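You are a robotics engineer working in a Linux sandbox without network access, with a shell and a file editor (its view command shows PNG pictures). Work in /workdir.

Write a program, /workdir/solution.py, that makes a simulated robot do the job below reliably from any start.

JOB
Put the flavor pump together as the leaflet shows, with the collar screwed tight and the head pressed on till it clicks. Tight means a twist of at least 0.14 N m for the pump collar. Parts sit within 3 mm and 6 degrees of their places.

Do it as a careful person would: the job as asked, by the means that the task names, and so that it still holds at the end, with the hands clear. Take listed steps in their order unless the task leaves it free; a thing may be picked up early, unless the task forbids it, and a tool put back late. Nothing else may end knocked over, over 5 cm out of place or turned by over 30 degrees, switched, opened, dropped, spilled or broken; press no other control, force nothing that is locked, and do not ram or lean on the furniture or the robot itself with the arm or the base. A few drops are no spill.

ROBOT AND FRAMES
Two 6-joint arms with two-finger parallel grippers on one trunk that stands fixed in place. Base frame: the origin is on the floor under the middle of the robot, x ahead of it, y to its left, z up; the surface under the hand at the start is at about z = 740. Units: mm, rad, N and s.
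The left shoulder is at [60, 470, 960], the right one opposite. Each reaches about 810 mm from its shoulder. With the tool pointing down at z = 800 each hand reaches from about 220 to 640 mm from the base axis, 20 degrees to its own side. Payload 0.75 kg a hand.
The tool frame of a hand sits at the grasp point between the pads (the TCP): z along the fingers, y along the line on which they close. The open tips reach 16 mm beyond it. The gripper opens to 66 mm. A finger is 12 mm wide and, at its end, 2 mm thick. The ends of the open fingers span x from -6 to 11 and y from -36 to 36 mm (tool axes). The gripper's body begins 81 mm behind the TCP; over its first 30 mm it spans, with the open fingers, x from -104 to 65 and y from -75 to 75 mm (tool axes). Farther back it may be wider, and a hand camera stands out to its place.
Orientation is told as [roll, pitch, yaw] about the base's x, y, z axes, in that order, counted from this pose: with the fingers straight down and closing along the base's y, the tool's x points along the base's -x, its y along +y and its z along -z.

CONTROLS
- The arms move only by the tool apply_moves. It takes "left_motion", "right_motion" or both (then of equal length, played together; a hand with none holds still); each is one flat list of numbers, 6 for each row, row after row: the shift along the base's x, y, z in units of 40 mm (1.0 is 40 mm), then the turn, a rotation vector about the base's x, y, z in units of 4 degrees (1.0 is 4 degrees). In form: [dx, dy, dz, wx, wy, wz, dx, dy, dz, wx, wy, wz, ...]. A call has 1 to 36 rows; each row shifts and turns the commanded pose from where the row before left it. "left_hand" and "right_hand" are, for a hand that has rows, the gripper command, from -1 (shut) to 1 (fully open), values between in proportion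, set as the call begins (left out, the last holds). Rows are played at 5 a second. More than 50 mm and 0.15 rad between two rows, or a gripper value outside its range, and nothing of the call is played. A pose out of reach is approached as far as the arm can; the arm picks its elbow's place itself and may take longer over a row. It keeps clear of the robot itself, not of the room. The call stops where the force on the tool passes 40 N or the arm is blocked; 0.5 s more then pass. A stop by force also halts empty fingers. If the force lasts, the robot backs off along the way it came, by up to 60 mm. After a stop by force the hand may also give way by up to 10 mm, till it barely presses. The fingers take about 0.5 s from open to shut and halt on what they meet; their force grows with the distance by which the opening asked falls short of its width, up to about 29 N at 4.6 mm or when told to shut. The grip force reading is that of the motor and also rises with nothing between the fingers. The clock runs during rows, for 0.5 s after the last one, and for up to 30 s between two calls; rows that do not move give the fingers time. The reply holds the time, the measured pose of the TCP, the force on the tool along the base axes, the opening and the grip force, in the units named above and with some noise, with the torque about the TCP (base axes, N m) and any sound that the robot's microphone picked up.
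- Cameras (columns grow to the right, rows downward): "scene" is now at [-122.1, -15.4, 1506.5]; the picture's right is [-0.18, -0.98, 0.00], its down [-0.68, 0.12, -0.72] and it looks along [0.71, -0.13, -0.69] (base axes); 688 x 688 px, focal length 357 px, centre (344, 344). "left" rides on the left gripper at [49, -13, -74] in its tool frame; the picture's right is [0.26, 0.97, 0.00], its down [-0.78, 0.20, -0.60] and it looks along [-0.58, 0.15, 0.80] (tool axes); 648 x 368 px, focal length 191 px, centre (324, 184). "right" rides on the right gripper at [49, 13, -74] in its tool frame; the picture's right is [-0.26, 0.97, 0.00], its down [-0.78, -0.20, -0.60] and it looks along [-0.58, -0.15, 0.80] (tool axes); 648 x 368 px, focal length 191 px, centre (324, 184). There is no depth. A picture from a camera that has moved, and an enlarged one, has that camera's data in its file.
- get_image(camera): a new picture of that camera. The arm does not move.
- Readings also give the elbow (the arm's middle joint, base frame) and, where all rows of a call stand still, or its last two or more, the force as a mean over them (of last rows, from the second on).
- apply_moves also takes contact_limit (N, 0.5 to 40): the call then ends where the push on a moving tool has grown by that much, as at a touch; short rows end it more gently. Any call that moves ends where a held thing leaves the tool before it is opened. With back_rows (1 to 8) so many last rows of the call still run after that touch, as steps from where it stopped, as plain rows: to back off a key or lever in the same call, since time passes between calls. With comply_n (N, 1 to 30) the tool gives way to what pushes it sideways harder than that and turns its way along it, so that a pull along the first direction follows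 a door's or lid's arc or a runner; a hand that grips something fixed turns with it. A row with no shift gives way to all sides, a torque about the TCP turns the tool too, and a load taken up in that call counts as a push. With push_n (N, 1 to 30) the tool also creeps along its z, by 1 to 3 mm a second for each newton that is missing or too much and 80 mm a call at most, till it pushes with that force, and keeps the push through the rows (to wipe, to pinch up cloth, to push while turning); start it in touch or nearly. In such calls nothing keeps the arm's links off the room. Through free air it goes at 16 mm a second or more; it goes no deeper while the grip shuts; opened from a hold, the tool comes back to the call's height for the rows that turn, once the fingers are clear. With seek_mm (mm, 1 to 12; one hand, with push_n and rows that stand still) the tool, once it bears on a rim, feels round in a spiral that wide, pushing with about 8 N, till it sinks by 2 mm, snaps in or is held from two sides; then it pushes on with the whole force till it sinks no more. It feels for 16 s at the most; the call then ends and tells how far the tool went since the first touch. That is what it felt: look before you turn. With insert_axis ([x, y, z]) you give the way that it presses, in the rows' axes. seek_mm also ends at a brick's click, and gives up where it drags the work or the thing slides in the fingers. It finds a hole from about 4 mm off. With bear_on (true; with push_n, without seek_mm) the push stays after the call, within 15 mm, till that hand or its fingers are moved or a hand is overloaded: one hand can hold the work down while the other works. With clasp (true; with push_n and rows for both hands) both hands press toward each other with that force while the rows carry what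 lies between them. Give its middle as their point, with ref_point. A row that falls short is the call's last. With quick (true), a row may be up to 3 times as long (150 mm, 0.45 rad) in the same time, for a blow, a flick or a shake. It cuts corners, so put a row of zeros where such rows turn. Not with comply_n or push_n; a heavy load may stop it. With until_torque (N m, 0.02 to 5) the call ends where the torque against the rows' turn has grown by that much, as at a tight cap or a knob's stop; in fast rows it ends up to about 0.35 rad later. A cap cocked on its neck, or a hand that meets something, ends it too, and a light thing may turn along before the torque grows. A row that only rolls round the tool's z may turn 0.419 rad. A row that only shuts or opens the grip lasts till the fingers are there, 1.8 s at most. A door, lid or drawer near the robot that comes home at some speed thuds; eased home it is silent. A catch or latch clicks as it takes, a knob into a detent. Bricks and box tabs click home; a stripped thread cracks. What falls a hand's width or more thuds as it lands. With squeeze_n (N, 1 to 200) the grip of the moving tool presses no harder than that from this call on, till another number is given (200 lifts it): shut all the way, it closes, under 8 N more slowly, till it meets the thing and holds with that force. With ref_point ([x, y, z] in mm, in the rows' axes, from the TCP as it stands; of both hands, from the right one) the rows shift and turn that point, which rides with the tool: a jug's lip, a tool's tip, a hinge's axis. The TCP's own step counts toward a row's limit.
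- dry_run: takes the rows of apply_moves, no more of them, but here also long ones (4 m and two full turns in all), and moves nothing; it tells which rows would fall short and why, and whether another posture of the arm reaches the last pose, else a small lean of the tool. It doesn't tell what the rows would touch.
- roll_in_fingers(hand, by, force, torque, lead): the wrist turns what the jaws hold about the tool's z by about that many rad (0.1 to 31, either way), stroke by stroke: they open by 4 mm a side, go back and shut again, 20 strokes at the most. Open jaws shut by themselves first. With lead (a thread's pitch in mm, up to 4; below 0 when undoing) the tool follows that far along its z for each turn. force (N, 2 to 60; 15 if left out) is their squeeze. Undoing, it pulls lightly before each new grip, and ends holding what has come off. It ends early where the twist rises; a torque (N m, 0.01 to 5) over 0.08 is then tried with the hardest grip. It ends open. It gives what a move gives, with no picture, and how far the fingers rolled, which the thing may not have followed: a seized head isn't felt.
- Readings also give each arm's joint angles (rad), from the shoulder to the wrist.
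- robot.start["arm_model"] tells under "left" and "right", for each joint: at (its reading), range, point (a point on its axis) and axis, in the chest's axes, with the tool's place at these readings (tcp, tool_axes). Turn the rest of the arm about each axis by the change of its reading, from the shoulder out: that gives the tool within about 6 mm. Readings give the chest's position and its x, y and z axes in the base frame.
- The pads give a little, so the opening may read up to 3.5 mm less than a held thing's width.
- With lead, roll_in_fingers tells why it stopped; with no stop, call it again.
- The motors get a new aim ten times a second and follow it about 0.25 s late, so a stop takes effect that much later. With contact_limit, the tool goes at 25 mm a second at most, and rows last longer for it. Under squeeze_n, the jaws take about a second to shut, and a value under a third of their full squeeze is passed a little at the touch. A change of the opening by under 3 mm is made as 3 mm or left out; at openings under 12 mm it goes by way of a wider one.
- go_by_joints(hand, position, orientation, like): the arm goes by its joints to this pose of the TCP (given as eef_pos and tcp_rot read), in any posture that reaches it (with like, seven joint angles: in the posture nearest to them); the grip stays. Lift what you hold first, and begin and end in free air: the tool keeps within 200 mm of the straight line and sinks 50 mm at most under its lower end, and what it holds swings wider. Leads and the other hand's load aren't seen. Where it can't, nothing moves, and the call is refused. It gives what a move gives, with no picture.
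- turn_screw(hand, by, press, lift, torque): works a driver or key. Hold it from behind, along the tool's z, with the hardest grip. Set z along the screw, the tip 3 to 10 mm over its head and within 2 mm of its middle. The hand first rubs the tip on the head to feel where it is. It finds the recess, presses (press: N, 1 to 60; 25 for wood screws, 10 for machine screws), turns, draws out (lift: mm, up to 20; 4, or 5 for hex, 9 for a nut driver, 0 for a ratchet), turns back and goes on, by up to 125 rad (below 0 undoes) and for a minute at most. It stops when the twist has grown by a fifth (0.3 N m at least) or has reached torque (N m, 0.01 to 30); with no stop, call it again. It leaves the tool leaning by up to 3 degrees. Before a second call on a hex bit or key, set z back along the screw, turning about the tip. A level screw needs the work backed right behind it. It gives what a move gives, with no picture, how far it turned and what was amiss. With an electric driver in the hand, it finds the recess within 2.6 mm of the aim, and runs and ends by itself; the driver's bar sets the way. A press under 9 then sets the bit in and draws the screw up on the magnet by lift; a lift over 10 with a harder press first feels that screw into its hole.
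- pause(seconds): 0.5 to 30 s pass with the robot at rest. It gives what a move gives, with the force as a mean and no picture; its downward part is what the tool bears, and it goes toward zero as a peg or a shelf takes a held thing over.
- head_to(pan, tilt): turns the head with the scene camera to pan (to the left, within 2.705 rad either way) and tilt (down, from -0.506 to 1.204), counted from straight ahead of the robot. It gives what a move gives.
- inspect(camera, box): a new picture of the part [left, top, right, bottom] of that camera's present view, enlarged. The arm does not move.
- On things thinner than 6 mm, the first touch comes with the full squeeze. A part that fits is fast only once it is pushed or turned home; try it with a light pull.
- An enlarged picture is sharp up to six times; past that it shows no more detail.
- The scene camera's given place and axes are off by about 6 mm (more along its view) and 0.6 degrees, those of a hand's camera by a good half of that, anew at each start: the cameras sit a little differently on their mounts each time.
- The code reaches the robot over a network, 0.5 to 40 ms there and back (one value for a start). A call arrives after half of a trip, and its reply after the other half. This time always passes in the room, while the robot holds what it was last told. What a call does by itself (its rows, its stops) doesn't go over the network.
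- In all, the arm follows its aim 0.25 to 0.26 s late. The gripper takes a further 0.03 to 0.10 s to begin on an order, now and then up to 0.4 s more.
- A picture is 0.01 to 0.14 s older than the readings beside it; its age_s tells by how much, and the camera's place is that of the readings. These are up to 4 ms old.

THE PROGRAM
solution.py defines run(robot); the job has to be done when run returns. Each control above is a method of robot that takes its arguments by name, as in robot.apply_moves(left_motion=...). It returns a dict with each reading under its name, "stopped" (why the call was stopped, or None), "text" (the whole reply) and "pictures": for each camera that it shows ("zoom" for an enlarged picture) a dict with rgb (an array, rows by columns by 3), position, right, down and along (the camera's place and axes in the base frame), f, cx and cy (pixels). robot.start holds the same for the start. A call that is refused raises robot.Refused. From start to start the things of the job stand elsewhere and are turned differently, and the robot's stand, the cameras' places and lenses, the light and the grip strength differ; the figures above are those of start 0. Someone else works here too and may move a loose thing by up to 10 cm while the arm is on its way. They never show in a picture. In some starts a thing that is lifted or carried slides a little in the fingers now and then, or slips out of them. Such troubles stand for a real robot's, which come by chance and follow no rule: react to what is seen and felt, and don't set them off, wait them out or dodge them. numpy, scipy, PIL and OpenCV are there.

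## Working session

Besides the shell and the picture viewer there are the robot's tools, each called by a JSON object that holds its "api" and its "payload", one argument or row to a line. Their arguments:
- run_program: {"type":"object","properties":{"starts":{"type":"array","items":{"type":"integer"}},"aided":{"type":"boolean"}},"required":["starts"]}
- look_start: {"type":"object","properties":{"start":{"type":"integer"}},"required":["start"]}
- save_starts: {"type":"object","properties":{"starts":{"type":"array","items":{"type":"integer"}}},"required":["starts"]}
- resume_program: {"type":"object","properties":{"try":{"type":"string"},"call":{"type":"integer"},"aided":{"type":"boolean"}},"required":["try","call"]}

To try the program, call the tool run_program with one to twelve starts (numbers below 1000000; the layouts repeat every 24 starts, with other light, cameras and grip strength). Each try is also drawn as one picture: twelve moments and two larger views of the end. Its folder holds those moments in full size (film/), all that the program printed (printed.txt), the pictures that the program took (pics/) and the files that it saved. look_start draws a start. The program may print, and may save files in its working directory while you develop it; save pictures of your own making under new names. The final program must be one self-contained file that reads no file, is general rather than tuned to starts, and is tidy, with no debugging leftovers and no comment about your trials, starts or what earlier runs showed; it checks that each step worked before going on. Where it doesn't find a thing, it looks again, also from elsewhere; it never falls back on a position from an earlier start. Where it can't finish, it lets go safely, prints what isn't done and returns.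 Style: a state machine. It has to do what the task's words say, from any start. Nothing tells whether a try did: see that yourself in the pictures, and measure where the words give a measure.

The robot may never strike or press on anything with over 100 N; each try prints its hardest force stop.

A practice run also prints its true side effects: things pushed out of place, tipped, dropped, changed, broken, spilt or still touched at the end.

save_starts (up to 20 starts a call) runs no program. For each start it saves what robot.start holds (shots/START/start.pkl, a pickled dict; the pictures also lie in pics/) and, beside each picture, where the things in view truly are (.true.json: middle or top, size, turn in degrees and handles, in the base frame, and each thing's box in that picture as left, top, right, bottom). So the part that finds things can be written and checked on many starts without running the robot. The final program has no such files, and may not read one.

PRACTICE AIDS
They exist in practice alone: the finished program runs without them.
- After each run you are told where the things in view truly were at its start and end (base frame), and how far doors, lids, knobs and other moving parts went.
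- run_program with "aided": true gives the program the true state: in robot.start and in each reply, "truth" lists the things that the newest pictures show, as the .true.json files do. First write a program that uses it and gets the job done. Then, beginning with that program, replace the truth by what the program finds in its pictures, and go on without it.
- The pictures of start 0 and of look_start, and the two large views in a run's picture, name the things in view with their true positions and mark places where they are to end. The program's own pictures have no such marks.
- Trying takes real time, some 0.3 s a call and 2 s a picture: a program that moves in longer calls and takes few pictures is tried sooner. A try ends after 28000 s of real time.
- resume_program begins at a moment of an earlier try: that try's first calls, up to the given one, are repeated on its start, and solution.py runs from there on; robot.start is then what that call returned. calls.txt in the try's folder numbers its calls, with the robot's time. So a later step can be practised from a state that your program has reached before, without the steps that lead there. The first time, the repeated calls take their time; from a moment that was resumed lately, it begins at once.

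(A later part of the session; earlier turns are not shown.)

```bash
cd /workdir/dev; cat head.py shapes.py eyes.py scan.py build.py
```

```text
"""Puts the flavor pump together.

The state machine Job, at the end of this file, first calibrates arms and cameras on the stand. For each step of the
leaflet it then finds the part, picks it, brings it over its place under the eyes of both hands, lowers it by feel and
checks that it sits. The collar is screwed till it resists and the head is pressed till it clicks. Things are found by
fitting their outlines to the pictures. Lengths are in mm and angles in rad; a pose is a 4 x 4 matrix.
"""
from contextlib import suppress
from enum import Enum, auto
from itertools import product, zip_longest
from operator import itemgetter

import cv2
import numpy as np
from scipy.optimize import least_squares
from scipy.spatial.transform import Rotation
TABLE = 740.0

STAND = Shape([Loft([(12, 0), (12, 30)], rims=[1], core=(43, 73), sides=False)],
              [Loft([(4, 8), (4, 30)], rims=[1], core=(25.5, 25.5), at=(0, 42.5, 0), sides=False),
               Loft([(21.5, 20), (21.5, 30)], rims=[1], at=(0, -34.7, 0), sides=False)])
BLOCK = Shape([Loft([(6, 0), (6, 34)], rims=[0, 1], core=(89, 24))])
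JAR = Shape([Loft([(6, 0), (6, 81), (5, 84)], rims=[0, 2], core=(22, 22)), Loft([(17.3, 84), (17.3, 105)], rims=[1])],
            [Loft([(14.2, 80), (14.2, 105)], rims=[1], sides=False)], True,
            [Loft([(2.1, 8), (2.1, 76)], core=(22, 22)), Loft([(14.2, 86), (14.2, 105)], rims=[1]),
             Loft([(17.3, 104), (17.3, 105)], rims=[1], sides=False)])
BARREL = Shape([Loft([(4, 0), (4, 29), (12.5, 37.3), (12.5, 110)], rims=[2, 3]),
                Loft([(17.5, 94), (17.5, 97)], rims=[0, 1])],
               [Loft([(9.3, 40), (9.3, 109), (10.4, 110)], rims=[1], sides=False)])
BALL = Shape([Sphere(6.0)])
SPRING = Shape([Loft([(8.8, 0), (8.8, 37.6)], rims=[0, 1])], clear=True)
PLUNGER = Shape([Loft([(9, 0), (9, 13)], rims=[0, 1]), Loft([(5, 13), (5, 73), (4, 74)], rims=[2])])
COLLAR = Shape([Loft([(22.4, 0), (22.4, 34)], rims=[0, 1])],
               [Loft([(5.55, 0), (5.55, 33), (6.6, 34)], rims=[1, 2], sides=False),
                Loft([(19, 0), (19, 31)], rims=[0], sides=False)])
RING = Shape([Loft([(11, 0), (11, 14)], rims=[0, 1])],
             [Loft([(5.4, 0), (5.4, 13), (6.45, 14)], rims=[1, 2], sides=False)])
CUP = Shape([Loft([(19.5, 0), (23.5, 51.3)], rims=[0, 1])], [Loft([(18.5, 1), (22.4, 51.3)], rims=[1], sides=False)])
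HEAD = Shape([Loft([(13.7, 0), (13.7, 14), (14.6, 14.1), (17, 25.8), (14, 28)], rims=[0, 3, 4]),
              Loft([(3.55, 17), (3.55, 66)], at=(0, 0, 20.5), axes=about(0, np.pi / 2 + 0.03)),
              Loft([(3.55, 0), (3.55, 9)], rims=[0], at=(0, -77, 0))])

# Colours against the table's, as mean and spread of log brightness, red less green and green less blue.
GREY = ((-0.2, -0.12, -0.23), (0.25, 0.04, 0.05))
BROWN = ((-0.8, 0.13, -0.03), (0.25, 0.07, 0.08))
CLEAR = ((-0.2, -0.07, -0.09), (0.2, 0.035, 0.045))
WHITE = ((-0.08, -0.09, -0.17), (0.25, 0.05, 0.06))
STEEL = ((-0.33, -0.07, -0.17), (0.45, 0.08, 0.14))
BLACK = ((-1.0, -0.11, -0.24), (0.25, 0.06, 0.09))
RED = ((-0.66, 0.73, -0.14), (0.3, 0.2, 0.1))
def rigid(axes):
    u, _, vt = np.linalg.svd(axes)
    return u @ vt


RIGHT_MOUNT = pose([48.6, 13, -74], rigid(np.array([[-0.257, 0.9664, 0], [-0.7747, -0.206, -0.5977],
                                                    [-0.5777, -0.1536, 0.8017]]).T))
MOUNTS = {"right": RIGHT_MOUNT, "left": np.diag([1, -1, 1, 1]) @ RIGHT_MOUNT @ np.diag([-1, 1, 1, 1])}


class Camera:
    def __init__(self, link, name):
        self.link, self.name = link, name
        self.whole = Picture(link.robot.start["pictures"][name])

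    def shoot(self, points=None, margin=1.15):
        """A new picture, enlarged round the given points of the room if there are any."""
        size = self.whole.size
        if points is not None:
            pixels = self.whole.pixels(apply(inv(self.place()), points))
            half = np.clip((np.ptp(pixels, axis=0) / size).max() * margin, 1 / 6, 1) * size / 2
            middle = np.clip((pixels.min(0) + pixels.max(0)) / 2, half, size - half)
            box = np.clip(np.round([middle - half, middle + half]), 0, size)
        if points is None or half[0] > 0.45 * size[0]:
            picture = Picture(self.link("get_image", camera=self.name)["pictures"][self.name])
        else:
            picture = Picture(self.link("inspect", camera=self.name, box=box.ravel().tolist())["pictures"]["zoom"])
        picture.pose = self.place()
        return picture


class SceneCamera(Camera):
    def __init__(self, link):
        super().__init__(link, "scene")
        self.pose = self.whole.pose

    def place(self):
        return self.pose


class HandCamera(Camera):
    def __init__(self, link, arm):
        super().__init__(link, arm.side)
        self.arm, self.mount = arm, MOUNTS[arm.side]

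    def place(self):
        return self.arm.tool() @ self.mount

    def takes_in(self, tool, point):
        """Whether a point of the room lies well within the view from the pose tool."""
        pixel = self.whole.pixels(apply(inv(tool @ self.mount), point))
        return (np.abs(pixel / self.whole.size - 0.5) < 0.4).all()

    def shoot(self, points=None, margin=1.15, mask=True):
        picture = super().shoot(points, margin)
        picture.joints = self.arm.joints()
        if mask:
            Fingers(self.arm.reading("finger_gap")).block(picture, inv(self.mount))
        return picture

    def find_mount(self, pictures):
        """Finds how the camera sits on the hand from the open fingers."""
        fingers, nominal = Fingers(self.arm.reading("finger_gap")), MOUNTS[self.name]
        spread = [2.3, 2.3, 4.5, 0.005, 0.005, 0.005]

        def sightings(x):
            return [(picture, fingers, inv(nominal @ nudge(x))) for picture in pictures]

        results = [fit(sightings, spread, np.pad(start, (0, 3)), (4, 2, 1.2, 0.8))
                   for start in product((-4, 0, 4), (-4, 0, 4), (-10, -3, 3, 10))]
        x, _, shares = max(results, key=lambda result: result[2].mean())
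        if not shares.mean() > 0.55:
            raise Setback(f"the {self.name} fingers don't show in their camera")
        self.mount = nominal @ nudge(x)
        for picture in pictures:
            fingers.block(picture, inv(self.mount))


def resect(picture, tool, mount, stand):
    """True tool pose from one picture of the stand, its covariance, and how well the outline fits."""
    def frame(x):
        return inv(tool @ nudge(x) @ mount) @ stand

    guesses = [np.array([0, 0, 0, *turns]) for turns in product((-0.05, 0, 0.05), (-0.06, 0, 0.06), (-0.05, 0, 0.05))]
    spread, results = [15] * 3 + [0.08] * 3, []
    for _, index, shift in sweep(picture, [picture.outline(STAND, frame(x))[1:] for x in guesses], 25)[:3]:
        start = guesses[index].copy()
        start[:3] = -mount[:3, :3] @ np.append(shift, 0) * apply(frame(start), [0, 0, 30])[2] / picture.f
        results.append(fit(lambda x: [(picture, STAND, frame(x))], spread, start, (4, 3, 2, 1.2, 0.8, 0.8)))
        if results[-1][2][0] > 0.7:
            break
    x, info, shares = max(results, key=lambda r: r[2][0])
    return tool @ nudge(x), np.linalg.inv(info), shares[0]


def find_offsets(arms, views, stand):
    """Joint offsets of both arms and the stand's pose, from tool poses seen relative to the stand."""
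    spread = np.array([0.025, 0.015, 0.015, 0.06, 0.06, 0.06] * 2 + [15, 15, 0.03])

    def misses(z):
        x = z * spread
        found = [z]
        for arm, joints, seen, covariance in views:
            k = 6 * arms.index(arm)
            tool = arm.kin.forward(joints + x[k:k + 6]) @ TOOL_SHIFT
            error = inv(stand @ pose([x[12], x[13], 0], about(2, x[14])) @ seen) @ tool
            noise = covariance + np.diag([0.8 ** 2] * 3 + [0.004 ** 2] * 3)
            found.append(np.linalg.solve(np.linalg.cholesky(noise), between(np.eye(4), error)))
        return np.concatenate(found)

    result = least_squares(misses, np.zeros(15), loss="soft_l1", f_scale=2.0)
    x = result.x * spread
    for k, arm in enumerate(arms):
        arm.offsets = x[6 * k:6 * k + 6]
    return stand @ pose([x[12], x[13], 0], about(2, x[14])), np.abs(result.fun[15:]).reshape(-1, 6).max(1)
SPOT_STEP = 3.0


def spots_in(xs, ys):
    x, y = np.meshgrid(np.arange(*xs, SPOT_STEP), np.arange(*ys, SPOT_STEP))
    return np.dstack([x, y, np.full(x.shape, TABLE)])


def best_spot(spots, scores):
    return scores.max(), spots.reshape(-1, 3)[scores.argmax()]


def gather(picture, spots, images, points):
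    """For each spot on the table, the mean of what the images hold where the points lie from that spot."""
    view = inv(picture.pose)
    lens = np.array([[picture.f, 0, picture.centre[0]], [0, picture.f, picture.centre[1]], [0, 0, 1]])
    return np.mean([cv2.warpPerspective(image, lens @ np.column_stack([view[:3, :2] * SPOT_STEP, seen]),
                                        spots.shape[1::-1], flags=cv2.WARP_INVERSE_MAP)
                    for image, seen in zip(images, apply(view, points + spots[0, 0]))], axis=0, dtype=np.float32)


def match(picture, edges, shape, attitude, spots, spacing):
    """For each spot, how well the outline of a shape that rests there lies on a picture's edges."""
    points, _, normals = picture.contour(shape, inv(picture.pose) @ shifted(attitude, spots.mean((0, 1))), spacing)
    if len(points) < 8:
        return np.zeros(spots.shape[:2])
    every = len(points) // 70 + 1
    images = [edges[k] for k in directions(normals[::every])]
    return gather(picture, spots, images, apply(attitude, points[::every])) / 255


class Ray:
    """The line that rises from a point along a way."""

    def __init__(self, point, way=UP):
        self.point, self.slope = point, way / way[2]

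    def at(self, height):
        """Its point at a height over the table."""
        return self.point + self.slope * (TABLE + height - self.point[2])


class Overview:
    """A picture of the table, made ready to be searched for things. xs, ys: the part that it is to cover."""

    def __init__(self, picture, xs, ys, piece=1000):
        self.picture, self.view, self.spots = picture, inv(picture.pose), spots_in(xs, ys)
        self.pieces = [((x, min(x + piece, xs[1])), (y, min(y + piece, ys[1])))
                       for x in np.arange(*xs, piece) for y in np.arange(*ys, piece)]
        self.open = 1 - picture.blocked
        self.edges = [m * self.open for m in picture.edge_maps(2.0)]
        tones, shown = (gather(picture, self.spots, [image], np.zeros((1, 3))) for image in (picture.tone, self.open))
        self.table = np.median(tones[shown > 0], axis=0) if shown.any() else 0

    def colour(self, thing):
        mean, spread = np.float32(thing.tint)
        return self.open / (1 + (((self.picture.tone - self.table - mean) / spread) ** 2).sum(2) / 3)

    def search(self, thing, attitudes, obstacles=(), pieces=None):
        """For each piece, the free spot and the attitude that suit the thing's outline and colour best."""
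        colours = [self.colour(thing) ** 2] * len(thing.shape.inside)
        for piece in pieces or self.pieces:
            spots, best = spots_in(*piece), (0.0, None)
            free = np.ones(spots.shape[:2])
            for shape, place in obstacles:
                free *= shape.distance(apply(inv(place), spots + UP * 8)) > 3
            for attitude in attitudes:
                scores = free * match(self.picture, self.edges, thing.shape, attitude, spots, 6)
                scores *= np.sqrt(gather(self.picture, spots, colours, apply(attitude, thing.shape.inside)))
                score, spot = best_spot(spots, scores)
                if score > best[0]:
                    best = score, shifted(attitude, spot)
            yield best

    def settle(self, thing, place):
        """The pose, slid and turned on the table till the outline fits best, and how well it fits."""
        def moved(x):
            return pose(place[:3, 3] + [x[0], x[1], 0], about(2, x[2]) @ place[:3, :3])

        x, _, shares = fit(lambda x: [(self.picture, thing.shape, self.view @ moved(x))], [4, 4, 0.08],
                           widths=(3, 2, 1.3, 1.0))
        return moved(x), np.nan_to_num(shares[0])

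    def patches(self, thing, earlier, known):
        """Patches of a lost thing's colour and size, beside the known things and new since any earlier tones."""
        picture, likely = self.picture, self.colour(thing)
        if earlier is not None:
            change = cv2.GaussianBlur(picture.tone - earlier, (0, 0), 1.0) * np.float32([1, 2.5, 2.5])
            likely *= np.clip(np.linalg.norm(change, axis=2) / 0.08 - 0.7, 0, 1)
        for other in known:
            cv2.fillConvexPoly(likely, picture.hull(apply(self.view, other.skin())), 0)
        scores = gather(picture, self.spots, [likely], UP[None] * 20)
        scores = cv2.GaussianBlur(scores, (0, 0), 0.45 * thing.shape.radius / SPOT_STEP)
        for _ in range(4):
            score, spot = best_spot(self.spots, scores)
            yield score, Ray(spot + UP * 20, picture.pose[:3, 3] - spot - UP * 20)
            scores *= np.linalg.norm(self.spots - spot, axis=2) > thing.shape.radius + 15


def pick_out(overviews, thing, attitudes, obstacles=(), pieces=None):
    """The best match of a thing in some overviews: its rating, which is over 1 for a true one, and its pose."""
    found = [(*best, view) for view in overviews for best in view.search(thing, attitudes, obstacles, pieces)]
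    best = (0.0, None)
    for score, place, view in sorted(found, key=itemgetter(0), reverse=True)[:3]:
        if score > 0.1:
            place, share = view.settle(thing, place)
            best = max(best, (np.sqrt(score * share) / (0.8 * thing.likeness), place), key=itemgetter(0))
    return best


def confirm(overviews, thing, place, reach=9):
    """The like, for a thing that is thought to be at about this pose."""
    x, y = place[:2, 3]
    piece = ((x - reach, x + reach + 1), (y - reach, y + reach + 1))
    return pick_out(overviews, thing, [shifted(place, [-x, -y, -TABLE])], pieces=[piece])


def suspects(overviews, earlier, thing, known):
    """The rays on which a lost thing may be, the likeliest first."""
    found = [patch for view, tones in zip_longest(overviews, earlier) for patch in view.patches(thing, tones, known)]
    rays = []
    for score, ray in sorted(found, key=itemgetter(0), reverse=True):
        if score > 0.11 and all(np.linalg.norm(ray.point - other.point) > 30 for other in rays):
            rays.append(ray)
    return rays[:4]


def sift(pictures, thing, ray, levels):
    """The poses near a ray, in any attitude and on any of the levels, whose outlines suit several pictures best."""
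    maps, radius = [], thing.shape.radius
    for picture in pictures:
        slack = 0.6 * max(radius / 16, 1.5) * picture.f / np.linalg.norm(picture.pose[:3, 3] - ray.point)
        disc = cv2.getStructuringElement(cv2.MORPH_ELLIPSE, (2 * int(slack) + 1,) * 2)
        maps.append([np.where(picture.blocked, np.uint8(64), cv2.GaussianBlur(cv2.dilate(m, disc), (0, 0), slack))
                     for m in picture.edge_maps(2.0)])
    found = []
    for rest, level in product(thing.tumbles(), levels):
        attitude = shifted(rest, UP * level)
        middle = ray.at(apply(attitude, thing.shape.middle)[2])
        spots = spots_in(*(middle[:2, None] + np.array([-1, 1]) * (25 + radius / 2)))
        scores = sum(match(picture, edges, thing.shape, attitude, spots, 14) for picture, edges in zip(pictures, maps))
        score, spot = best_spot(spots, scores)
        found.append((score, shifted(attitude, spot)))
    return [place for _, place in sorted(found, key=itemgetter(0), reverse=True)[:16]]
import sys,re
args=sys.argv[1:];final='--final' in args;args=[a for a in args if a!='--final']
parts='kin vis arm shapes eyes scan world cell job'.split()+args
TITLES=dict(kin='Poses and kinematics',vis='Outlines in pictures',arm='Moving an arm',shapes='The things\' shapes and colours',eyes='Cameras and calibration',scan='Searching the table',world='Things, grips and planning',cell='The robot at its table',job='The job')
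head=open('/workdir/dev/head.py').read()
out=head.rstrip('\n')+'\n\n\n'
for p in parts:
    s=open('/workdir/dev/'+p+'.py').read()
    s=re.sub(r'^(import numpy as np|import cv2|from scipy.spatial.transform import Rotation)\n','',s,flags=re.M)
    if final: s=re.sub(r'^ *(SAY\(|SHOW\(|TRACE\.|RATINGS\.|STROKES\.|ENTER\(|PEER\(|DEV\().*\n','',s,flags=re.M)
    if p in TITLES: out+='# '+('---- '+TITLES[p]+' ').ljust(118,'-')+'\n\n'+('\n' if re.match(r'\s*(def|class) ',s) else '')
    out+=s.strip('\n')+'\n\n\n'
open('/workdir/solution.py','w').write(out.rstrip('\n')+'\n')
```

```bash
cd /workdir/dev; cat ed.py; cat xdrop3.py; cat xslip2.py; cat mock.py; cat t_flip2.py; grep -n "lean_of" *.py | grep -v "^x\|^t_"
```

```text
def sub(f,a,b,n=1):
    f='/workdir/dev/'+f;s=open(f).read();assert s.count(a)==n,(f,a,s.count(a));open(f,'w').write(s.replace(a,b))
def swap(f,first,until,new):
    """replace from the text first up to (not including) the text until"""
    f='/workdir/dev/'+f;s=open(f).read();assert s.count(first)==1,(f,first,s.count(first));i=s.index(first);j=len(s) if until is None else s.index(until,i+1);open(f,'w').write(s[:i]+new+s[j:])
SERIES=['head']*4;RNG=[None];MOST_SETBACKS=3
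_init=Job.__init__
def _only(self,robot):
    _init(self,robot);c=self.cell;by={s.part.name:s for s in self.steps};self.steps=[]
    for n in SERIES+SERIES[-1:]:
        s=by[n];h=s.spot[2]+{'stand':0,'jar':8,'barrel':19.5,'plunger':109}[s.target.name]
        self.steps.append(Step(n,s.part,s.seat,c.stand,h,s.depth,s.enough,s.tip,s.sight))
Job.__init__=_only
def _dropping(self):
    c,step=self.cell,self.step;part=step.part;arm=part.holder
    if RNG[0] is None: RNG[0]=np.random.default_rng(int(abs(c.link.robot.start['left_eef_pos'][0]+c.scene.pose[0,3])*100))
    if not np.isfinite(c.suit(part,self.mouth(-step.tip-step.depth))): return State.SET_DOWN
    if getattr(part,'dropped',0):
        c.travel(arm,self.tool_at(step.tip+HOVER+20));doubt,guesses=c.in_hand(part,True);p=c.shoot(arm,part.skin(),1.5);c.refine([p],{part:doubt},arm,guesses)
        u=TRUTH.get(NAMES[part.name],{});print('recovered',part.name,u.get('tilt'),self.setbacks);part.dropped=0
        if len(self.steps)==1 or self.steps[1].part is not part:
            self.steps.pop(0);self.setbacks=0;self.failed=[];self.set_down();return State.SURVEY if self.steps else State.END
        c.travel(arm,pose([420,np.sign(arm.kin.shoulder[1])*200,830],arm.tool()[:3,:3]))
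    path=route(arm,arm.solve(self.tool_at(step.tip+HOVER)),c.bulk(arm),c.obstacles()+[(HAND,c.other(arm).tool())]);f=RNG[0].uniform(0,.7);k=int(f*len(path))
    if k: arm.follow(path[:k])
    SAY('  drop',part.name,f,apply(part.place(),part.shape.middle),part.skin()[:,2].min()-TABLE)
    arm.follow(path[k:k+8],**{arm.side+'_hand':float(min(arm.gap()+12,66)/33-1)});arm.grip(0);part.dropped=1
    self.setbacks=-1;self.failed=[]
    if len(self.steps)>1 and self.steps[1].part is part: self.steps.pop(0)
    raise Setback('dropped '+part.name)
Job.insert=_dropping
_giveup=Job.give_up
def _skipping(self):
    part=self.step.part;_giveup(self);print('FAILED',part.name)
    self.steps=[s for s in self.steps if s.part is not part];self.setbacks=0;self.failed=[]
    if part.pose is None: self.cell.things.remove(part)
    return State.SURVEY if self.steps else State.END
Job.give_up=_skipping
def print(*a):
    SAY('!!',*a)
    if a[0] in('recovered','FAILED'): _print(*a)
CHANCE={'barrel':.4,'ball':.5,'spring':.5,'plunger':.4,'collar':.5,'dose ring':.6,'cup':.7,'head':.7};RNG=[None];MOST_SETBACKS=4
_travel=Cell.travel
def _slipping(self,arm,tool):
    part=self.load(arm)
    if RNG[0] is None: RNG[0]=np.random.default_rng(int(abs(self.link.robot.start['left_eef_pos'][0]+self.scene.pose[0,3])*100))
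    if part and TAG[0]=='insert' and RNG[0].uniform()<CHANCE.pop(part.name,0):
        path=route(arm,arm.solve(tool),self.bulk(arm),self.obstacles()+[(HAND,self.other(arm).tool())]);f=RNG[0].uniform(0,.85);k=int(f*len(path))
        if k: arm.follow(path[:k])
        SAY('  drop',part.name,f,apply(part.place(),part.shape.middle),part.skin()[:,2].min()-TABLE)
        arm.grip(min(arm.gap()+12,66));arm.grip(0);raise Setback('dropped '+part.name)
    _travel(self,arm,tool)
Cell.travel=_slipping
_giveup=Job.give_up
def _skipping(self):
    part=self.step.part;s=_giveup(self)
    if part.name in('ball','spring','dose ring','cup'):
        self.cell.things.remove(part);self.steps.pop(0);self.setbacks=0;return State.SURVEY
    return s
Job.give_up=_skipping
def print(*a):
    SAY('!!',*a)
    if 'dropped' in a[0] or 'Setback' not in a[0]: _print(a[0][:40])
exec(open('/workdir/dev/dbg.py').read())
class R:
    class Refused(Exception): pass
OUT=[];W=dict(q2=9,q4=9,room=99)
def _anchor(s):
    s.way=np.zeros(6)
    if not hasattr(s,'q'): s.q=np.delete(s.reading('joint angles'),2);s.g=66
Arm.anchor=_anchor;Arm.joints=lambda s:s.q.copy();Arm.gap=lambda s:s.g;Arm.park=Arm.relax=lambda s:None
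def _follow(s,path,speed=1,**k):
    for q in path:
        if q[2]<W['q2']: W['q2'],W['w2']=q[2],W['state']
        if q[4]<W['q4']: W['q4'],W['w4']=q[4],W['state']
    s.q=path[-1];return True
Arm.follow=_follow
def _settle(s,goal,*a,**k): s.slide(goal);return 0.0
Arm.settle=Arm.sink=_settle;Arm.bear_down=lambda *a:True;Arm.push=lambda s:0
def _grip(s,gap,**k):
    s.g=gap if gap else (45 if W['state'].startswith('SCREW') else W['width'])-2
    s.link.readings[s.side+'_torque']=[0,0,0.5 if W['n']>4 else 0];W['n']+=W['state'].startswith('SCREW');return s.g
Arm.grip=_grip
_take=Cell.take
def _tk(c,plan): W['width']=plan.grip.width;return _take(c,plan)
Cell.take=_tk
Cell.shoot=lambda *a:None
Cell.refine=lambda s,pics,spreads,lead,g=():{t:(t.pose,np.ones(len(pics))) for t in spreads}
Cell.survey=lambda s,*a:s.rest(*s.arms) or [];Cell.calibrate=lambda s:None
def SAY(*a):
    if a[0]=='  plan': OUT.append('%s %s%.0f/%.0f%s'%(a[1].split()[-1][:3],a[2][0].upper(),a[3],a[4],'*' if len(a[6]) else ''))
    if a[0]=='  swing': OUT.append('sw %s%.0f/%.0f/%.0f'%(a[1][0].upper(),a[2],a[3],a[4][0]-a[4][1]))
def ENTER(job,state): W['state']=state.name+' '+(job.step.part.name if job.steps else '')
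def _inb(c,part):
    for arm in sorted(c.arms, key=lambda a: np.linalg.norm(a.kin.shoulder - c.barrel.pose[:3, 3])):
        c.rest(c.other(arm))
        if c.peer(arm,apply(c.barrel.pose,UP*110)): return True
    OUT.append('nopeer');return True
Cell.in_barrel=_inb
_w=Cell.watch
def _watch(*a):
    ok=_w(*a)
    if not ok: OUT.append('nowatch')
    return ok
Cell.watch=_watch
_p=print
def print(*a):
    if 'put together' not in a[0]: OUT.append('<%s: %s>'%(W['state'],a[0][:60]))
def mk(k):
    r=R();r.start=pickle.load(open(f'/workdir/shots/{k}/start.pkl','rb'));job=Job(r);c=job.cell;T={}
    for f in glob.glob(f'/workdir/shots/{k}/pics/*.true.json'):
        j=json.load(open(f));j=j if isinstance(j,list) else j['things'];T.update({t['name']:t for t in j})
    for t in c.things[:7]:
        if NAMES[t.name] in T:
            u=T[NAMES[t.name]];c.note(t,on_table(*u['centre'][:2],np.radians(u['yaw']))@pose([0,32.3*(t is c.head),0]))
        else: c.note(t,on_table(*dict(collar=(540,230),cup=(420,130),jar=(620,170),head=(400,-200)).get(t.name,(400,-100)),0));OUT.append('?'+t.name)
    return job
if __name__=='__main__':
  MOST_SETBACKS=1
  for k in [int(a) for a in sys.argv[1:]]:
    OUT.clear();W.update(q2=9,q4=9,n=0,state='');job=W['job']=mk(k);t0=time.time();job.run()
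    _p(k,' | '.join(OUT),'q2 %.2f %s q4 %.2f %s'%(W['q2'],W['w2'],W['q4'],W['w4']),'%.0fs'%(time.time()-t0))
exec(open('/workdir/dev/t_seek.py').read().split("if __name__=='__main__':\n    k,m")[0])
k,m=int(sys.argv[2]),int(sys.argv[3]);R_=[]
for i,(run,n,es) in enumerate(cases(sys.argv[1])):
    if i%m!=k or es[0]['name'] in('ball','spring','dose ring','head') or es[0]['poses'][es[0]['name']] is None: continue
    c,t,pics,ray,got,u=setup(run,es);res=[]
    if u is None or np.linalg.norm(apply(got,t.shape.middle)-u['centre'])>9: continue
    for flip in (0,1):
        t.pose=got@(pose(2*t.shape.middle,about(0,np.pi)) if flip else np.eye(4));t.pivot=pose(t.shape.middle)
        for _ in range(2): t.pose,sh=c.refine(pics,{t:[4,4,4,.12,.12,.12 if t.symmetry else 1e-6]},pics[0].arm)[t]
        px=[p.outline(t.shape,inv(p.pose)@t.pose)[1] for p in pics]
        cn=[np.array([len(x) for x in px])]+[np.array([len(np.unique(np.round(x/s),axis=0)) for x in px]) for s in (8,12)]
        res.append([np.nansum((sh-.2)*q) for q in cn])
    a,b=np.array(res);print(run,n,t.name,u['tilt'],((a-b)/a).round(2),flush=True)
job.py:125:        SAY("  plan", plan.part.name, plan.arm.side, plan.cost, lean_of(plan.part.pose @ plan.take), plan.grip.height, "" if plan.goal is goal else plan.goal[:3, 2:].T.ravel())
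world.py:173:def lean_of(tool):
world.py:179:    cost = strain(arm, arm.solve(tool)) if lean_of(tool) < 80 else np.inf
```

```bash
cd /workdir/dev; cat arm.py; cat xdev.py
```

```text
TOOL_SHIFT = pose([0.9, 0.4, -2.2])
FRICTION = np.array([1.6, 0, 4.0, 0, 1.0, 0]) * 1e-3
SAG = {1: -0.009, -1: -0.038}
SLACK = np.array([0.3, 0.3, 1.5, 0.015, 0.015, 0.015])


def jacobian(point, points, lines):
    return np.vstack([np.cross(lines, point - points).T, lines.T])


class Setback(Exception):
    """Something didn't come off."""


class Link:
    """The robot, with its newest readings."""

    def __init__(self, robot):
        self.robot, self.readings = robot, dict(robot.start)

    def __call__(self, control, **arguments):
        reply = getattr(self.robot, control)(**arguments)
        self.readings.update(reply)
        return reply


class Arm:
    """One arm. Poses are true poses: the readings corrected by the joints' offsets."""

    def __init__(self, link, side):
        self.link, self.side = link, side
        self.kin = Kinematics(link.readings["arm_model"][side], np.round(link.readings["chest position"]))
        self.offsets = np.zeros(6)
        self.lag = np.array([0, 0, -0.005, 0, -0.002, 0])
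        self.sag = dict(SAG)
        self.anchor()

    def reading(self, name):
        return self.link.readings[f"{self.side}_{name}"]

    def read_pose(self):
        axes = Rotation.from_euler("xyz", self.reading("tcp_rot")).as_matrix() @ TOOL_DOWN
        return pose(self.reading("eef_pos"), axes)

    def joints(self):
        """Joint readings, sharpened by the finer reading of the tool's place."""
        q = np.delete(self.reading("joint angles"), 2)
        tool, points, lines = self.kin.chain(q)
        weights = np.repeat([1 / 150, 1.0], 3)
        slopes = jacobian(tool[:3, 3], points, lines) * weights[:, None]
        miss = between(tool, self.read_pose()) * weights
        return q + np.linalg.solve(slopes.T @ slopes + 0.02 * np.eye(6), slopes.T @ miss)

    def tool(self, q=None):
        return self.kin.forward((self.joints() if q is None else q) + self.offsets) @ TOOL_SHIFT

    def solve(self, tool):
        q = self.kin.inverse(tool @ inv(TOOL_SHIFT))
        return None if q is None else q - self.offsets

    def anchor(self):
        """Gives the robot an aim that holds the arm where it is, so that its aim is known from here on."""
        self.way = np.zeros(6)
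        self.aim = self.lead(self.joints(), self.way)
        tool = self.kin.forward(self.aim)
        try:
            self.link("go_by_joints", hand=self.side, position=tool[:3, 3].tolist(), like=self.reading("joint angles"),
                      orientation=Rotation.from_matrix(tool[:3, :3] @ TOOL_DOWN).as_euler("xyz").tolist())
        except self.link.robot.Refused:
            self.aim = self.joints()

    def lever(self, q):
        """How far the wrist is out from the shoulder, in units of its usual reach."""
        return np.hypot(*(self.kin.chain(q)[1][3] - self.kin.shoulder)[:2]) / 550

    def lead(self, q, way):
        """The aim that holds the joints at q when they have come the given way."""
        aim = q + self.lag + way * FRICTION
        aim[1] = q[1] + np.interp(way[1], [-1, 1], [self.sag[-1], self.sag[1]]) * self.lever(q)
        return aim

    def learn(self, before):
        """Takes the joints' lag behind their aim from a move through free air."""
        q = self.joints()
        self.lag = np.clip(self.lag + 0.4 * (self.aim - q - self.way * FRICTION - self.lag), -0.018, 0.012)
        if abs(self.way[1]) == 1:
            way = int(self.way[1])
            sag = (self.aim[1] - q[1]) / self.lever(q)
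            if (q[1] - before[1]) * way > 0.003 or (sag - self.sag[way]) * way > 0:
                self.sag[way] = np.clip((sag + self.sag[way]) / 2, SAG[way] - 0.012, SAG[way] + 0.012)

    def push(self):
        """The upward force on the tool, as the shoulder feels it."""
        tool, points, lines = self.kin.chain(self.joints())
        slope = jacobian(tool[:3, 3], points, lines)[:, 1]
        return slope @ np.append(self.reading("wrist_force"), 1000 * np.array(self.reading("torque"))) / slope[2]

    def play(self, aims, **options):
        """Sends joint aims as rows; False where the robot stopped short."""
        steps = [self.aim]
        for aim in aims:
            way = between(self.kin.forward(steps[-1]), self.kin.forward(aim))
            count = int(max(np.linalg.norm(way[:3]) / 42, np.linalg.norm(way[3:]) / 0.13)) + 1
            steps += list(np.linspace(steps[-1], aim, count + 1)[1:])
        for first in range(0, len(steps) - 1, 36):
            batch = steps[first:first + 37]
            poses = [self.kin.forward(q) for q in batch]
            rows = np.array([between(a, b) for a, b in zip(poses, poses[1:])]) / np.repeat([40, np.radians(4)], 3)
            reply = self.link("apply_moves", **{f"{self.side}_motion": rows.ravel().tolist()}, **options)
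            if reply["stopped"] or "out of reach" in reply["text"]:
                SAY("  stop", self.side, reply["stopped"], "reach" if "out of reach" in reply["text"] else "", self.tool()[:3, 3], self.gap())
                self.anchor()
                return False
            self.aim = batch[-1]
        return True

    def follow(self, path, speed=1.0, **options):
        """Runs through joint postures in even rows, leading each joint by its sag and its friction."""
        aims, last = [self.aim], self.joints()
        for q in path:
            self.way = np.clip(self.way + (q - last) / 0.003, -1, 1)
            aims += [self.lead(last + 0.1 * (q - last), self.way), self.lead(q, self.way)]
            last = q
        aims = np.array(aims)
        places = np.array([self.kin.forward(q)[:3, 3] for q in aims])
        turns = np.abs(np.diff(aims, axis=0))
        lengths = np.maximum.reduce([np.linalg.norm(np.diff(places, axis=0), axis=1) / 25,
                                     turns.max(1) / 0.07, turns.sum(1) / 0.14, np.full(len(turns), 1e-6)])
        marks = np.append(0, np.cumsum(lengths)) / speed
        times = np.linspace(0, marks[-1], int(marks[-1]) + 2)[1:]
        rows = np.column_stack([np.interp(times, marks, column) for column in aims.T])
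        return self.play([*rows, rows[-1]], **options)

    def line(self, start, goal):
        """Postures along a straight line, or None where it leaves the reach."""
        way = between(start, goal)
        count = int(max(np.linalg.norm(way[:3]) / 10, np.linalg.norm(way[3:]) / 0.05)) + 1
        path = [self.solve(pose(start[:3, 3] + t * way[:3], turn(t * way[3:]) @ start[:3, :3]))
                for t in np.linspace(0, 1, count + 1)[1:]]
        return None if any(q is None for q in path) else path

    def slide(self, goal, **options):
        path = self.line(self.tool(), goal)
        if path is None or not self.follow(path, 0.4, **options):
            raise Setback(f"the {self.side} arm was stopped")

    def park(self):
        """Eases the shoulder to the middle of its friction, where it doesn't creep."""
        if self.way[1]:
            self.way[1] = 0
            aim = self.aim.copy()
            aim[1] = self.lead(self.joints(), self.way)[1]
            self.play([aim, aim])

    def miss(self, goal, point):
        return between(self.tool() @ pose(point), goal @ pose(point))

    def joint_step(self, move, point, resting=()):
        """The turns that give a point of the tool a small move, without the resting joints."""
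        q = self.joints()
        slopes = jacobian(apply(self.tool(q), point), *self.kin.chain(q + self.offsets)[1:]) / SLACK[:, None]
        slopes[:, list(resting)] = 0
        return np.linalg.solve(slopes.T @ slopes + np.eye(6) / 0.03 ** 2, slopes.T @ (move / SLACK))

    def jog(self, move, point, resting=()):
        step = self.joint_step(move, point, resting)
        way = np.where(np.abs(step) > 2e-4, np.sign(step), self.way * (np.arange(6) != 1))
        aim = self.aim + step + (way - self.way) * FRICTION
        if way[1] != self.way[1]:
            aim[1] = self.lead(self.joints() + step, way * 0.85)[1]
        self.way = way
        return self.play([aim, aim])

    def settle(self, goal, point=(0, 0, 0), level=0.5, height=1.2, rounds=14):
        """Brings a point of the tool to where it is in the pose goal, in free air."""
        for _ in range(rounds):
            miss, before = self.miss(goal, point), self.joints()
            off, turned = np.hypot(*miss[:2]), np.abs(miss[3:]).max()
            TRACE.append([0, *miss[:3], self.push(), self.way[1], 1e3 * (self.aim - before)[1], 1e3 * self.sag[1], 1e3 * self.sag[-1], self.lever(before)])
            if self.push() > 7:
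                raise Setback(f"the {self.side} hand has met something")
            if off < level and abs(miss[2]) < height and turned < 0.015:
                break
            resting = [0] * int(off < 1.5 and turned < 0.02) + [1] * int(abs(miss[2]) < height)
            gain = 0.55 if off < 1.5 else 0.85
            if not self.jog(miss * [gain, gain, 0.85, 0.4, 0.4, 0.4], point, resting):
                raise Setback(f"the {self.side} arm was stopped")
            self.learn(before)

    def sink(self, goal, point=(0, 0, 0), steer=0.0, force=4.2):
        """Lowers a point of the tool to where it is in goal, or till it presses with force.

        It is steered closely for the first steer mm and loosely after that. Returns the height that is left.
        """
        top = -self.miss(goal, point)[2]
        for _ in range(int(max(top, 0) / 2) + 15):
            miss = self.miss(goal, point)
            TRACE.append([1, *miss[:3], self.push(), self.way[1], 1e3 * (self.aim - self.joints())[1], *self.reading("wrist_force")])
            if miss[2] > -0.7 or self.push() > force:
                break
            closely = top + miss[2] < steer
            gain = 0.5 if closely else 0.4 * max(1 - 1.5 / max(np.hypot(*miss[:2]), 0.1), 0)
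            drop = min(2.0 if closely else 3.0, max(-miss[2], 1.5))
            if not self.jog(np.array([*miss[:2] * gain, -drop, 0, 0, 0]), point):
                raise Setback(f"the {self.side} arm was stopped")
        return -self.miss(goal, point)[2]

    def bear_down(self, goal, point, force):
        """Presses straight down towards goal, with up to force; True once something has clicked."""
        for _ in range(45):
            miss = self.miss(goal, point)
            TRACE.append([2, *miss[:3], self.push(), *np.degrees(miss[3:]), self.gap()])
            if miss[2] > 0 or self.push() > force:
                break
            aim = self.aim + self.joint_step(np.array([*miss[:2] * 0.6, -3.0, *miss[3:] * 0.4]), point)
            went_on = self.play([aim, aim])
            if any(sound in self.link.readings["text"] for sound in ("snap", "click")):
                return True
            if not went_on:
                break
        return False

    def relax(self):
        """Takes the load off all joints."""
        self.way = np.zeros(6)
        aim = self.lead(self.joints(), self.way)
        self.play([*np.linspace(self.aim, aim, 6)[1:], aim])

    def gap(self):
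        return self.reading("finger_gap")

    def grip(self, gap, **options):
        self.park()
        self.play([self.aim] * 5, **{f"{self.side}_hand": float(np.clip(gap / 33 - 1, -1, 1))}, **options)
        return self.gap()
import pickle,time,os,traceback,resource
np.set_printoptions(precision=2,suppress=True,linewidth=160)
RUNNAME=[None];LOGGED={};LOG=[];TRACE=[];RATINGS=[];STROKES=[];PLAYS=[];NCALL=[0];NSHOW=[0];LINES=[];TRUTH={};JOB=[None];TAG=['']
def SAY(*a):
    LINES.append(' '.join(str(round(float(v),2) if isinstance(v,(float,np.floating)) else v) for v in a))
    open('say.txt','a').write(LINES[-1]+'\n')
_print=print
def print(*a): SAY('!!',*a);_print(*a)
def keep(tag,pic,**kw):
    LOG.append(dict(tag=tag,png=cv2.imencode('.png',pic.rgb)[1],f=pic.f,centre=pic.centre,pose=pic.pose,blocked=np.packbits(pic.blocked),**kw))
def overlay(pic,items,text=''):
    im=(255*(pic.rgb/255.)**0.7).astype(np.uint8);im[pic.blocked>0]=im[pic.blocked>0]*0.8+np.array([0,0,40])
    for k,it in enumerate(items):
        for u in pic.outline(*it)[1]: cv2.circle(im,tuple(int(round(v*8)) for v in u),7,[(0,255,0),(255,0,255),(0,200,255)][k%3],-1,cv2.LINE_AA,3)
    if pic.size[1]<400: im=im[::-1,::-1].copy()
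    cv2.putText(im,text,(4,18),0,0.6,(255,255,0),2,cv2.LINE_AA);return im
def put(im,tag):
    os.makedirs('v',exist_ok=True);cv2.imwrite('v/%03d_%s.jpg'%(NSHOW[0],tag.replace(' ','_')),im[...,::-1]);NSHOW[0]+=1
def SHOW(things,sights,shares,x):
    tag=TAG[0]+' '+things[0].name.split()[-1];pics=[]
    for s in sights:
        if s[0] not in pics: pics.append(s[0])
    for p in pics:
        if hasattr(p,'shown'): continue
        p.shown=1;idx=[i for i,s in enumerate(sights) if s[0] is p]
        keep(tag,p,n=NSHOW[0],frames=[sights[i][2] for i in idx],things=[t.name for t in things],call=NCALL[0])
        put(overlay(p,[sights[i][1:] for i in idx],'%d %s %s'%(NSHOW[0],tag,shares[idx])),tag)
    SAY('   ',NSHOW[0]-1,things[0].name.split()[-1],shares,*np.round(x[:6*len(things)].reshape(-1,6)*[1,1,1,57.3,57.3,57.3],1))
_mo=Cell.make_out
def _quiet(*a):
    global SHOW
    s=SHOW;SHOW=lambda *a:None
    try: return _mo(*a)
    finally: SHOW=s
Cell.make_out=_quiet
def DEV(c,part,pics,ray,found):
    point=ray.point
    f=sorted(found[1:],key=lambda f:-f[0]);seen=[]
    for m,p in f:
        k=(int(m),int(np.degrees(np.arccos(min(p[2,2],1)))),int(np.degrees(np.arctan2(p[1,2],p[0,2]))),int(np.degrees(np.arctan2(p[2,1],-p[2,0]))%90))
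        if not any(abs(k[1]-s[1])+abs(k[2]-s[2])*(k[1]>8)<10 for s in seen): seen.append(k)
    SAY('  made out',NSHOW[0],part.name,point,None if part.pose is None else apply(part.pose,part.shape.middle),seen[:4]);tell(part)
    for p in pics: keep('seek',p,name=part.name,point=point,slope=ray.slope,truth=dict(TRUTH),n=NSHOW[0],call=NCALL[0],poses={t.name:t.pose for t in c.things},home=part.home)
    put(np.hstack([overlay(p,[] if part.pose is None else [(part.shape,inv(p.pose)@part.pose)],'%d seek %s'%(NSHOW[0],part.name)) for p in pics]),'seek')
NAMES={'stand':'pump stand','drying block':'drying block','jar':'square pump jar','barrel':'pump barrel','ball':'valve ball','spring':'return spring','plunger':'pump plunger','collar':'pump collar','dose ring':'dose ring','cup':'dosing cup','head':'pump head'}
_call=Link.__call__
def _logged(self,control,**kw):
    NCALL[0]+=1
    r=_call(self,control,**kw);self.text=r.get('text','')
    for l in self.text.split('\n'):
        if l.startswith('heard'): SAY('  ',l,'call',NCALL[0])
    if r.get('pictures'):
        for t in r.get('truth',[]): TRUTH[t['name']]=dict(t,call=NCALL[0])
    return r
Link.__call__=_logged
_play=Arm.play
def _played(self,aims,**kw):
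    ok=_play(self,aims,**kw)
    PLAYS.append(dict(n=NCALL[0],side=self.side,rows=len(aims),aim=self.aim.copy(),q=self.joints(),tool=self.tool(),text=self.link.text,force=self.reading('wrist_force'),torque=self.reading('torque'),gap=self.gap(),t=self.link.readings['clock'],push=self.push(),kw=kw,trace=len(TRACE)))
    return ok
Arm.play=_played
_ov=Overview.__init__
def _kept(self,picture,*a):
    _ov(self,picture,*a);keep('overview',picture,args=a,call=NCALL[0],truth=dict(TRUTH));LOGGED[id(picture.tone)]=(RUNNAME[0],NCALL[0],len(LOG)-1)
Overview.__init__=_kept
def dump(): pickle.dump(dict(log=LOG,trace=TRACE,plays=PLAYS,ratings=RATINGS,strokes=STROKES),open('log.pkl','wb'))
def tell(*things):
    for t in things:
        u=TRUTH.get(NAMES[t.name])
        if u: SAY('   truth',t.name,u['centre'],u['foot_top_z'],u['yaw'],u['tilt'],'@',u['call'])
def ENTER(job,state):
    c=job.cell;ix=lambda l,v:None if v is None else l.index(v)
    if TAG[0] in('check','screw') and JOB[0] is not None: tell(JOB[0])
    TAG[0]=state.name.lower();JOB[0]=job.step.part if job.steps else None
    SAY(state.name,JOB[0].name if JOB[0] else '','call',NCALL[0],'t',int(c.link.readings['clock']),'cpu',int(time.process_time()),'MB',resource.getrusage(0).ru_maxrss//1024)
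    s=dict(n=NCALL[0],show=NSHOW[0],state=state.name,readings={k:v for k,v in c.link.readings.items() if k!='pictures'},arms=[{k:getattr(a,k) for k in('offsets','lag','sag','way','aim')} for a in c.arms],mounts=[c.cameras[a].mount for a in c.arms],
           things=[(t.pose,ix(c.arms,t.holder),ix(c.things,t.base),ix(list(t.grips),t.grip)) for t in c.things],homes=[(t.home,[LOGGED[id(v)] for v in t.seen]) for t in c.things],scene=c.scene.pose,left=len(job.steps),job={k:v for k,v in job.__dict__.items() if k not in('cell','steps','failed')})
    os.makedirs('ck',exist_ok=True);pickle.dump(s,open('ck/%d.pkl'%NCALL[0],'wb'))
def restore(robot,run,n,live=True):
    s=pickle.load(open(f'/workdir/runs/{run}/ck/{n}.pkl','rb'));first=pickle.load(open(f'/workdir/runs/{run}/start.pkl','rb'))
    robot.start={**first,**s['readings'],**{k:v for k,v in robot.start.items() if k!='pictures'}}
    if live: pickle.dump(first,open('start.pkl','wb'))
    _a=Arm.anchor;Arm.anchor=lambda self:None;job=Job(robot);Arm.anchor=_a;c=job.cell;NCALL[0]=s['n'];NSHOW[0]=s['show']
    for a,d,m in zip(c.arms,s['arms'],s['mounts']):
        a.__dict__.update(d);c.cameras[a].mount=m
    at=lambda l,i:None if i is None else l[i]
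    for t,(p,h,b,g) in zip(c.things,s['things']): t.pose,t.holder,t.base,t.grip=p,at(c.arms,h),at(c.things,b),at(t.grips,g)
    logs={};made={}
    def view(key):
        key=(key[0] or run,*key[1:])
        if key not in made:
            e=logs.setdefault(key[0],None) or logs.update({key[0]:pickle.load(open(f'/workdir/runs/{key[0]}/log.pkl','rb'))}) or logs[key[0]];e=e['log'][key[2]]
            v=made[key]=Picture(dict(rgb=cv2.imdecode(e['png'],1),f=e['f'],cx=e['centre'][0]+.5,cy=e['centre'][1]+.5,position=e['pose'][:3,3],right=e['pose'][:3,0],down=e['pose'][:3,1],along=e['pose'][:3,2])).tone;LOGGED[id(v)]=key
        return made[key]
    for t,(h,seen) in zip(c.things,s.get('homes',[])): t.home,t.seen=h,[view(k) for k in seen]
    c.scene.pose=s['scene'];job.steps=job.steps[len(job.steps)-s['left']:];job.__dict__.update(s['job'])
    return job,State[s['state']]
RESUME=None
def run(robot):
    try:
        if RESUME: job,state=restore(robot,*RESUME)
        else:
            pickle.dump(dict(robot.start),open('start.pkl','wb'));job,state=Job(robot),State.CALIBRATE
        job.run(state)
    except Exception: SAY(traceback.format_exc());_print(traceback.format_exc()[-300:])
    finally: dump()
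```

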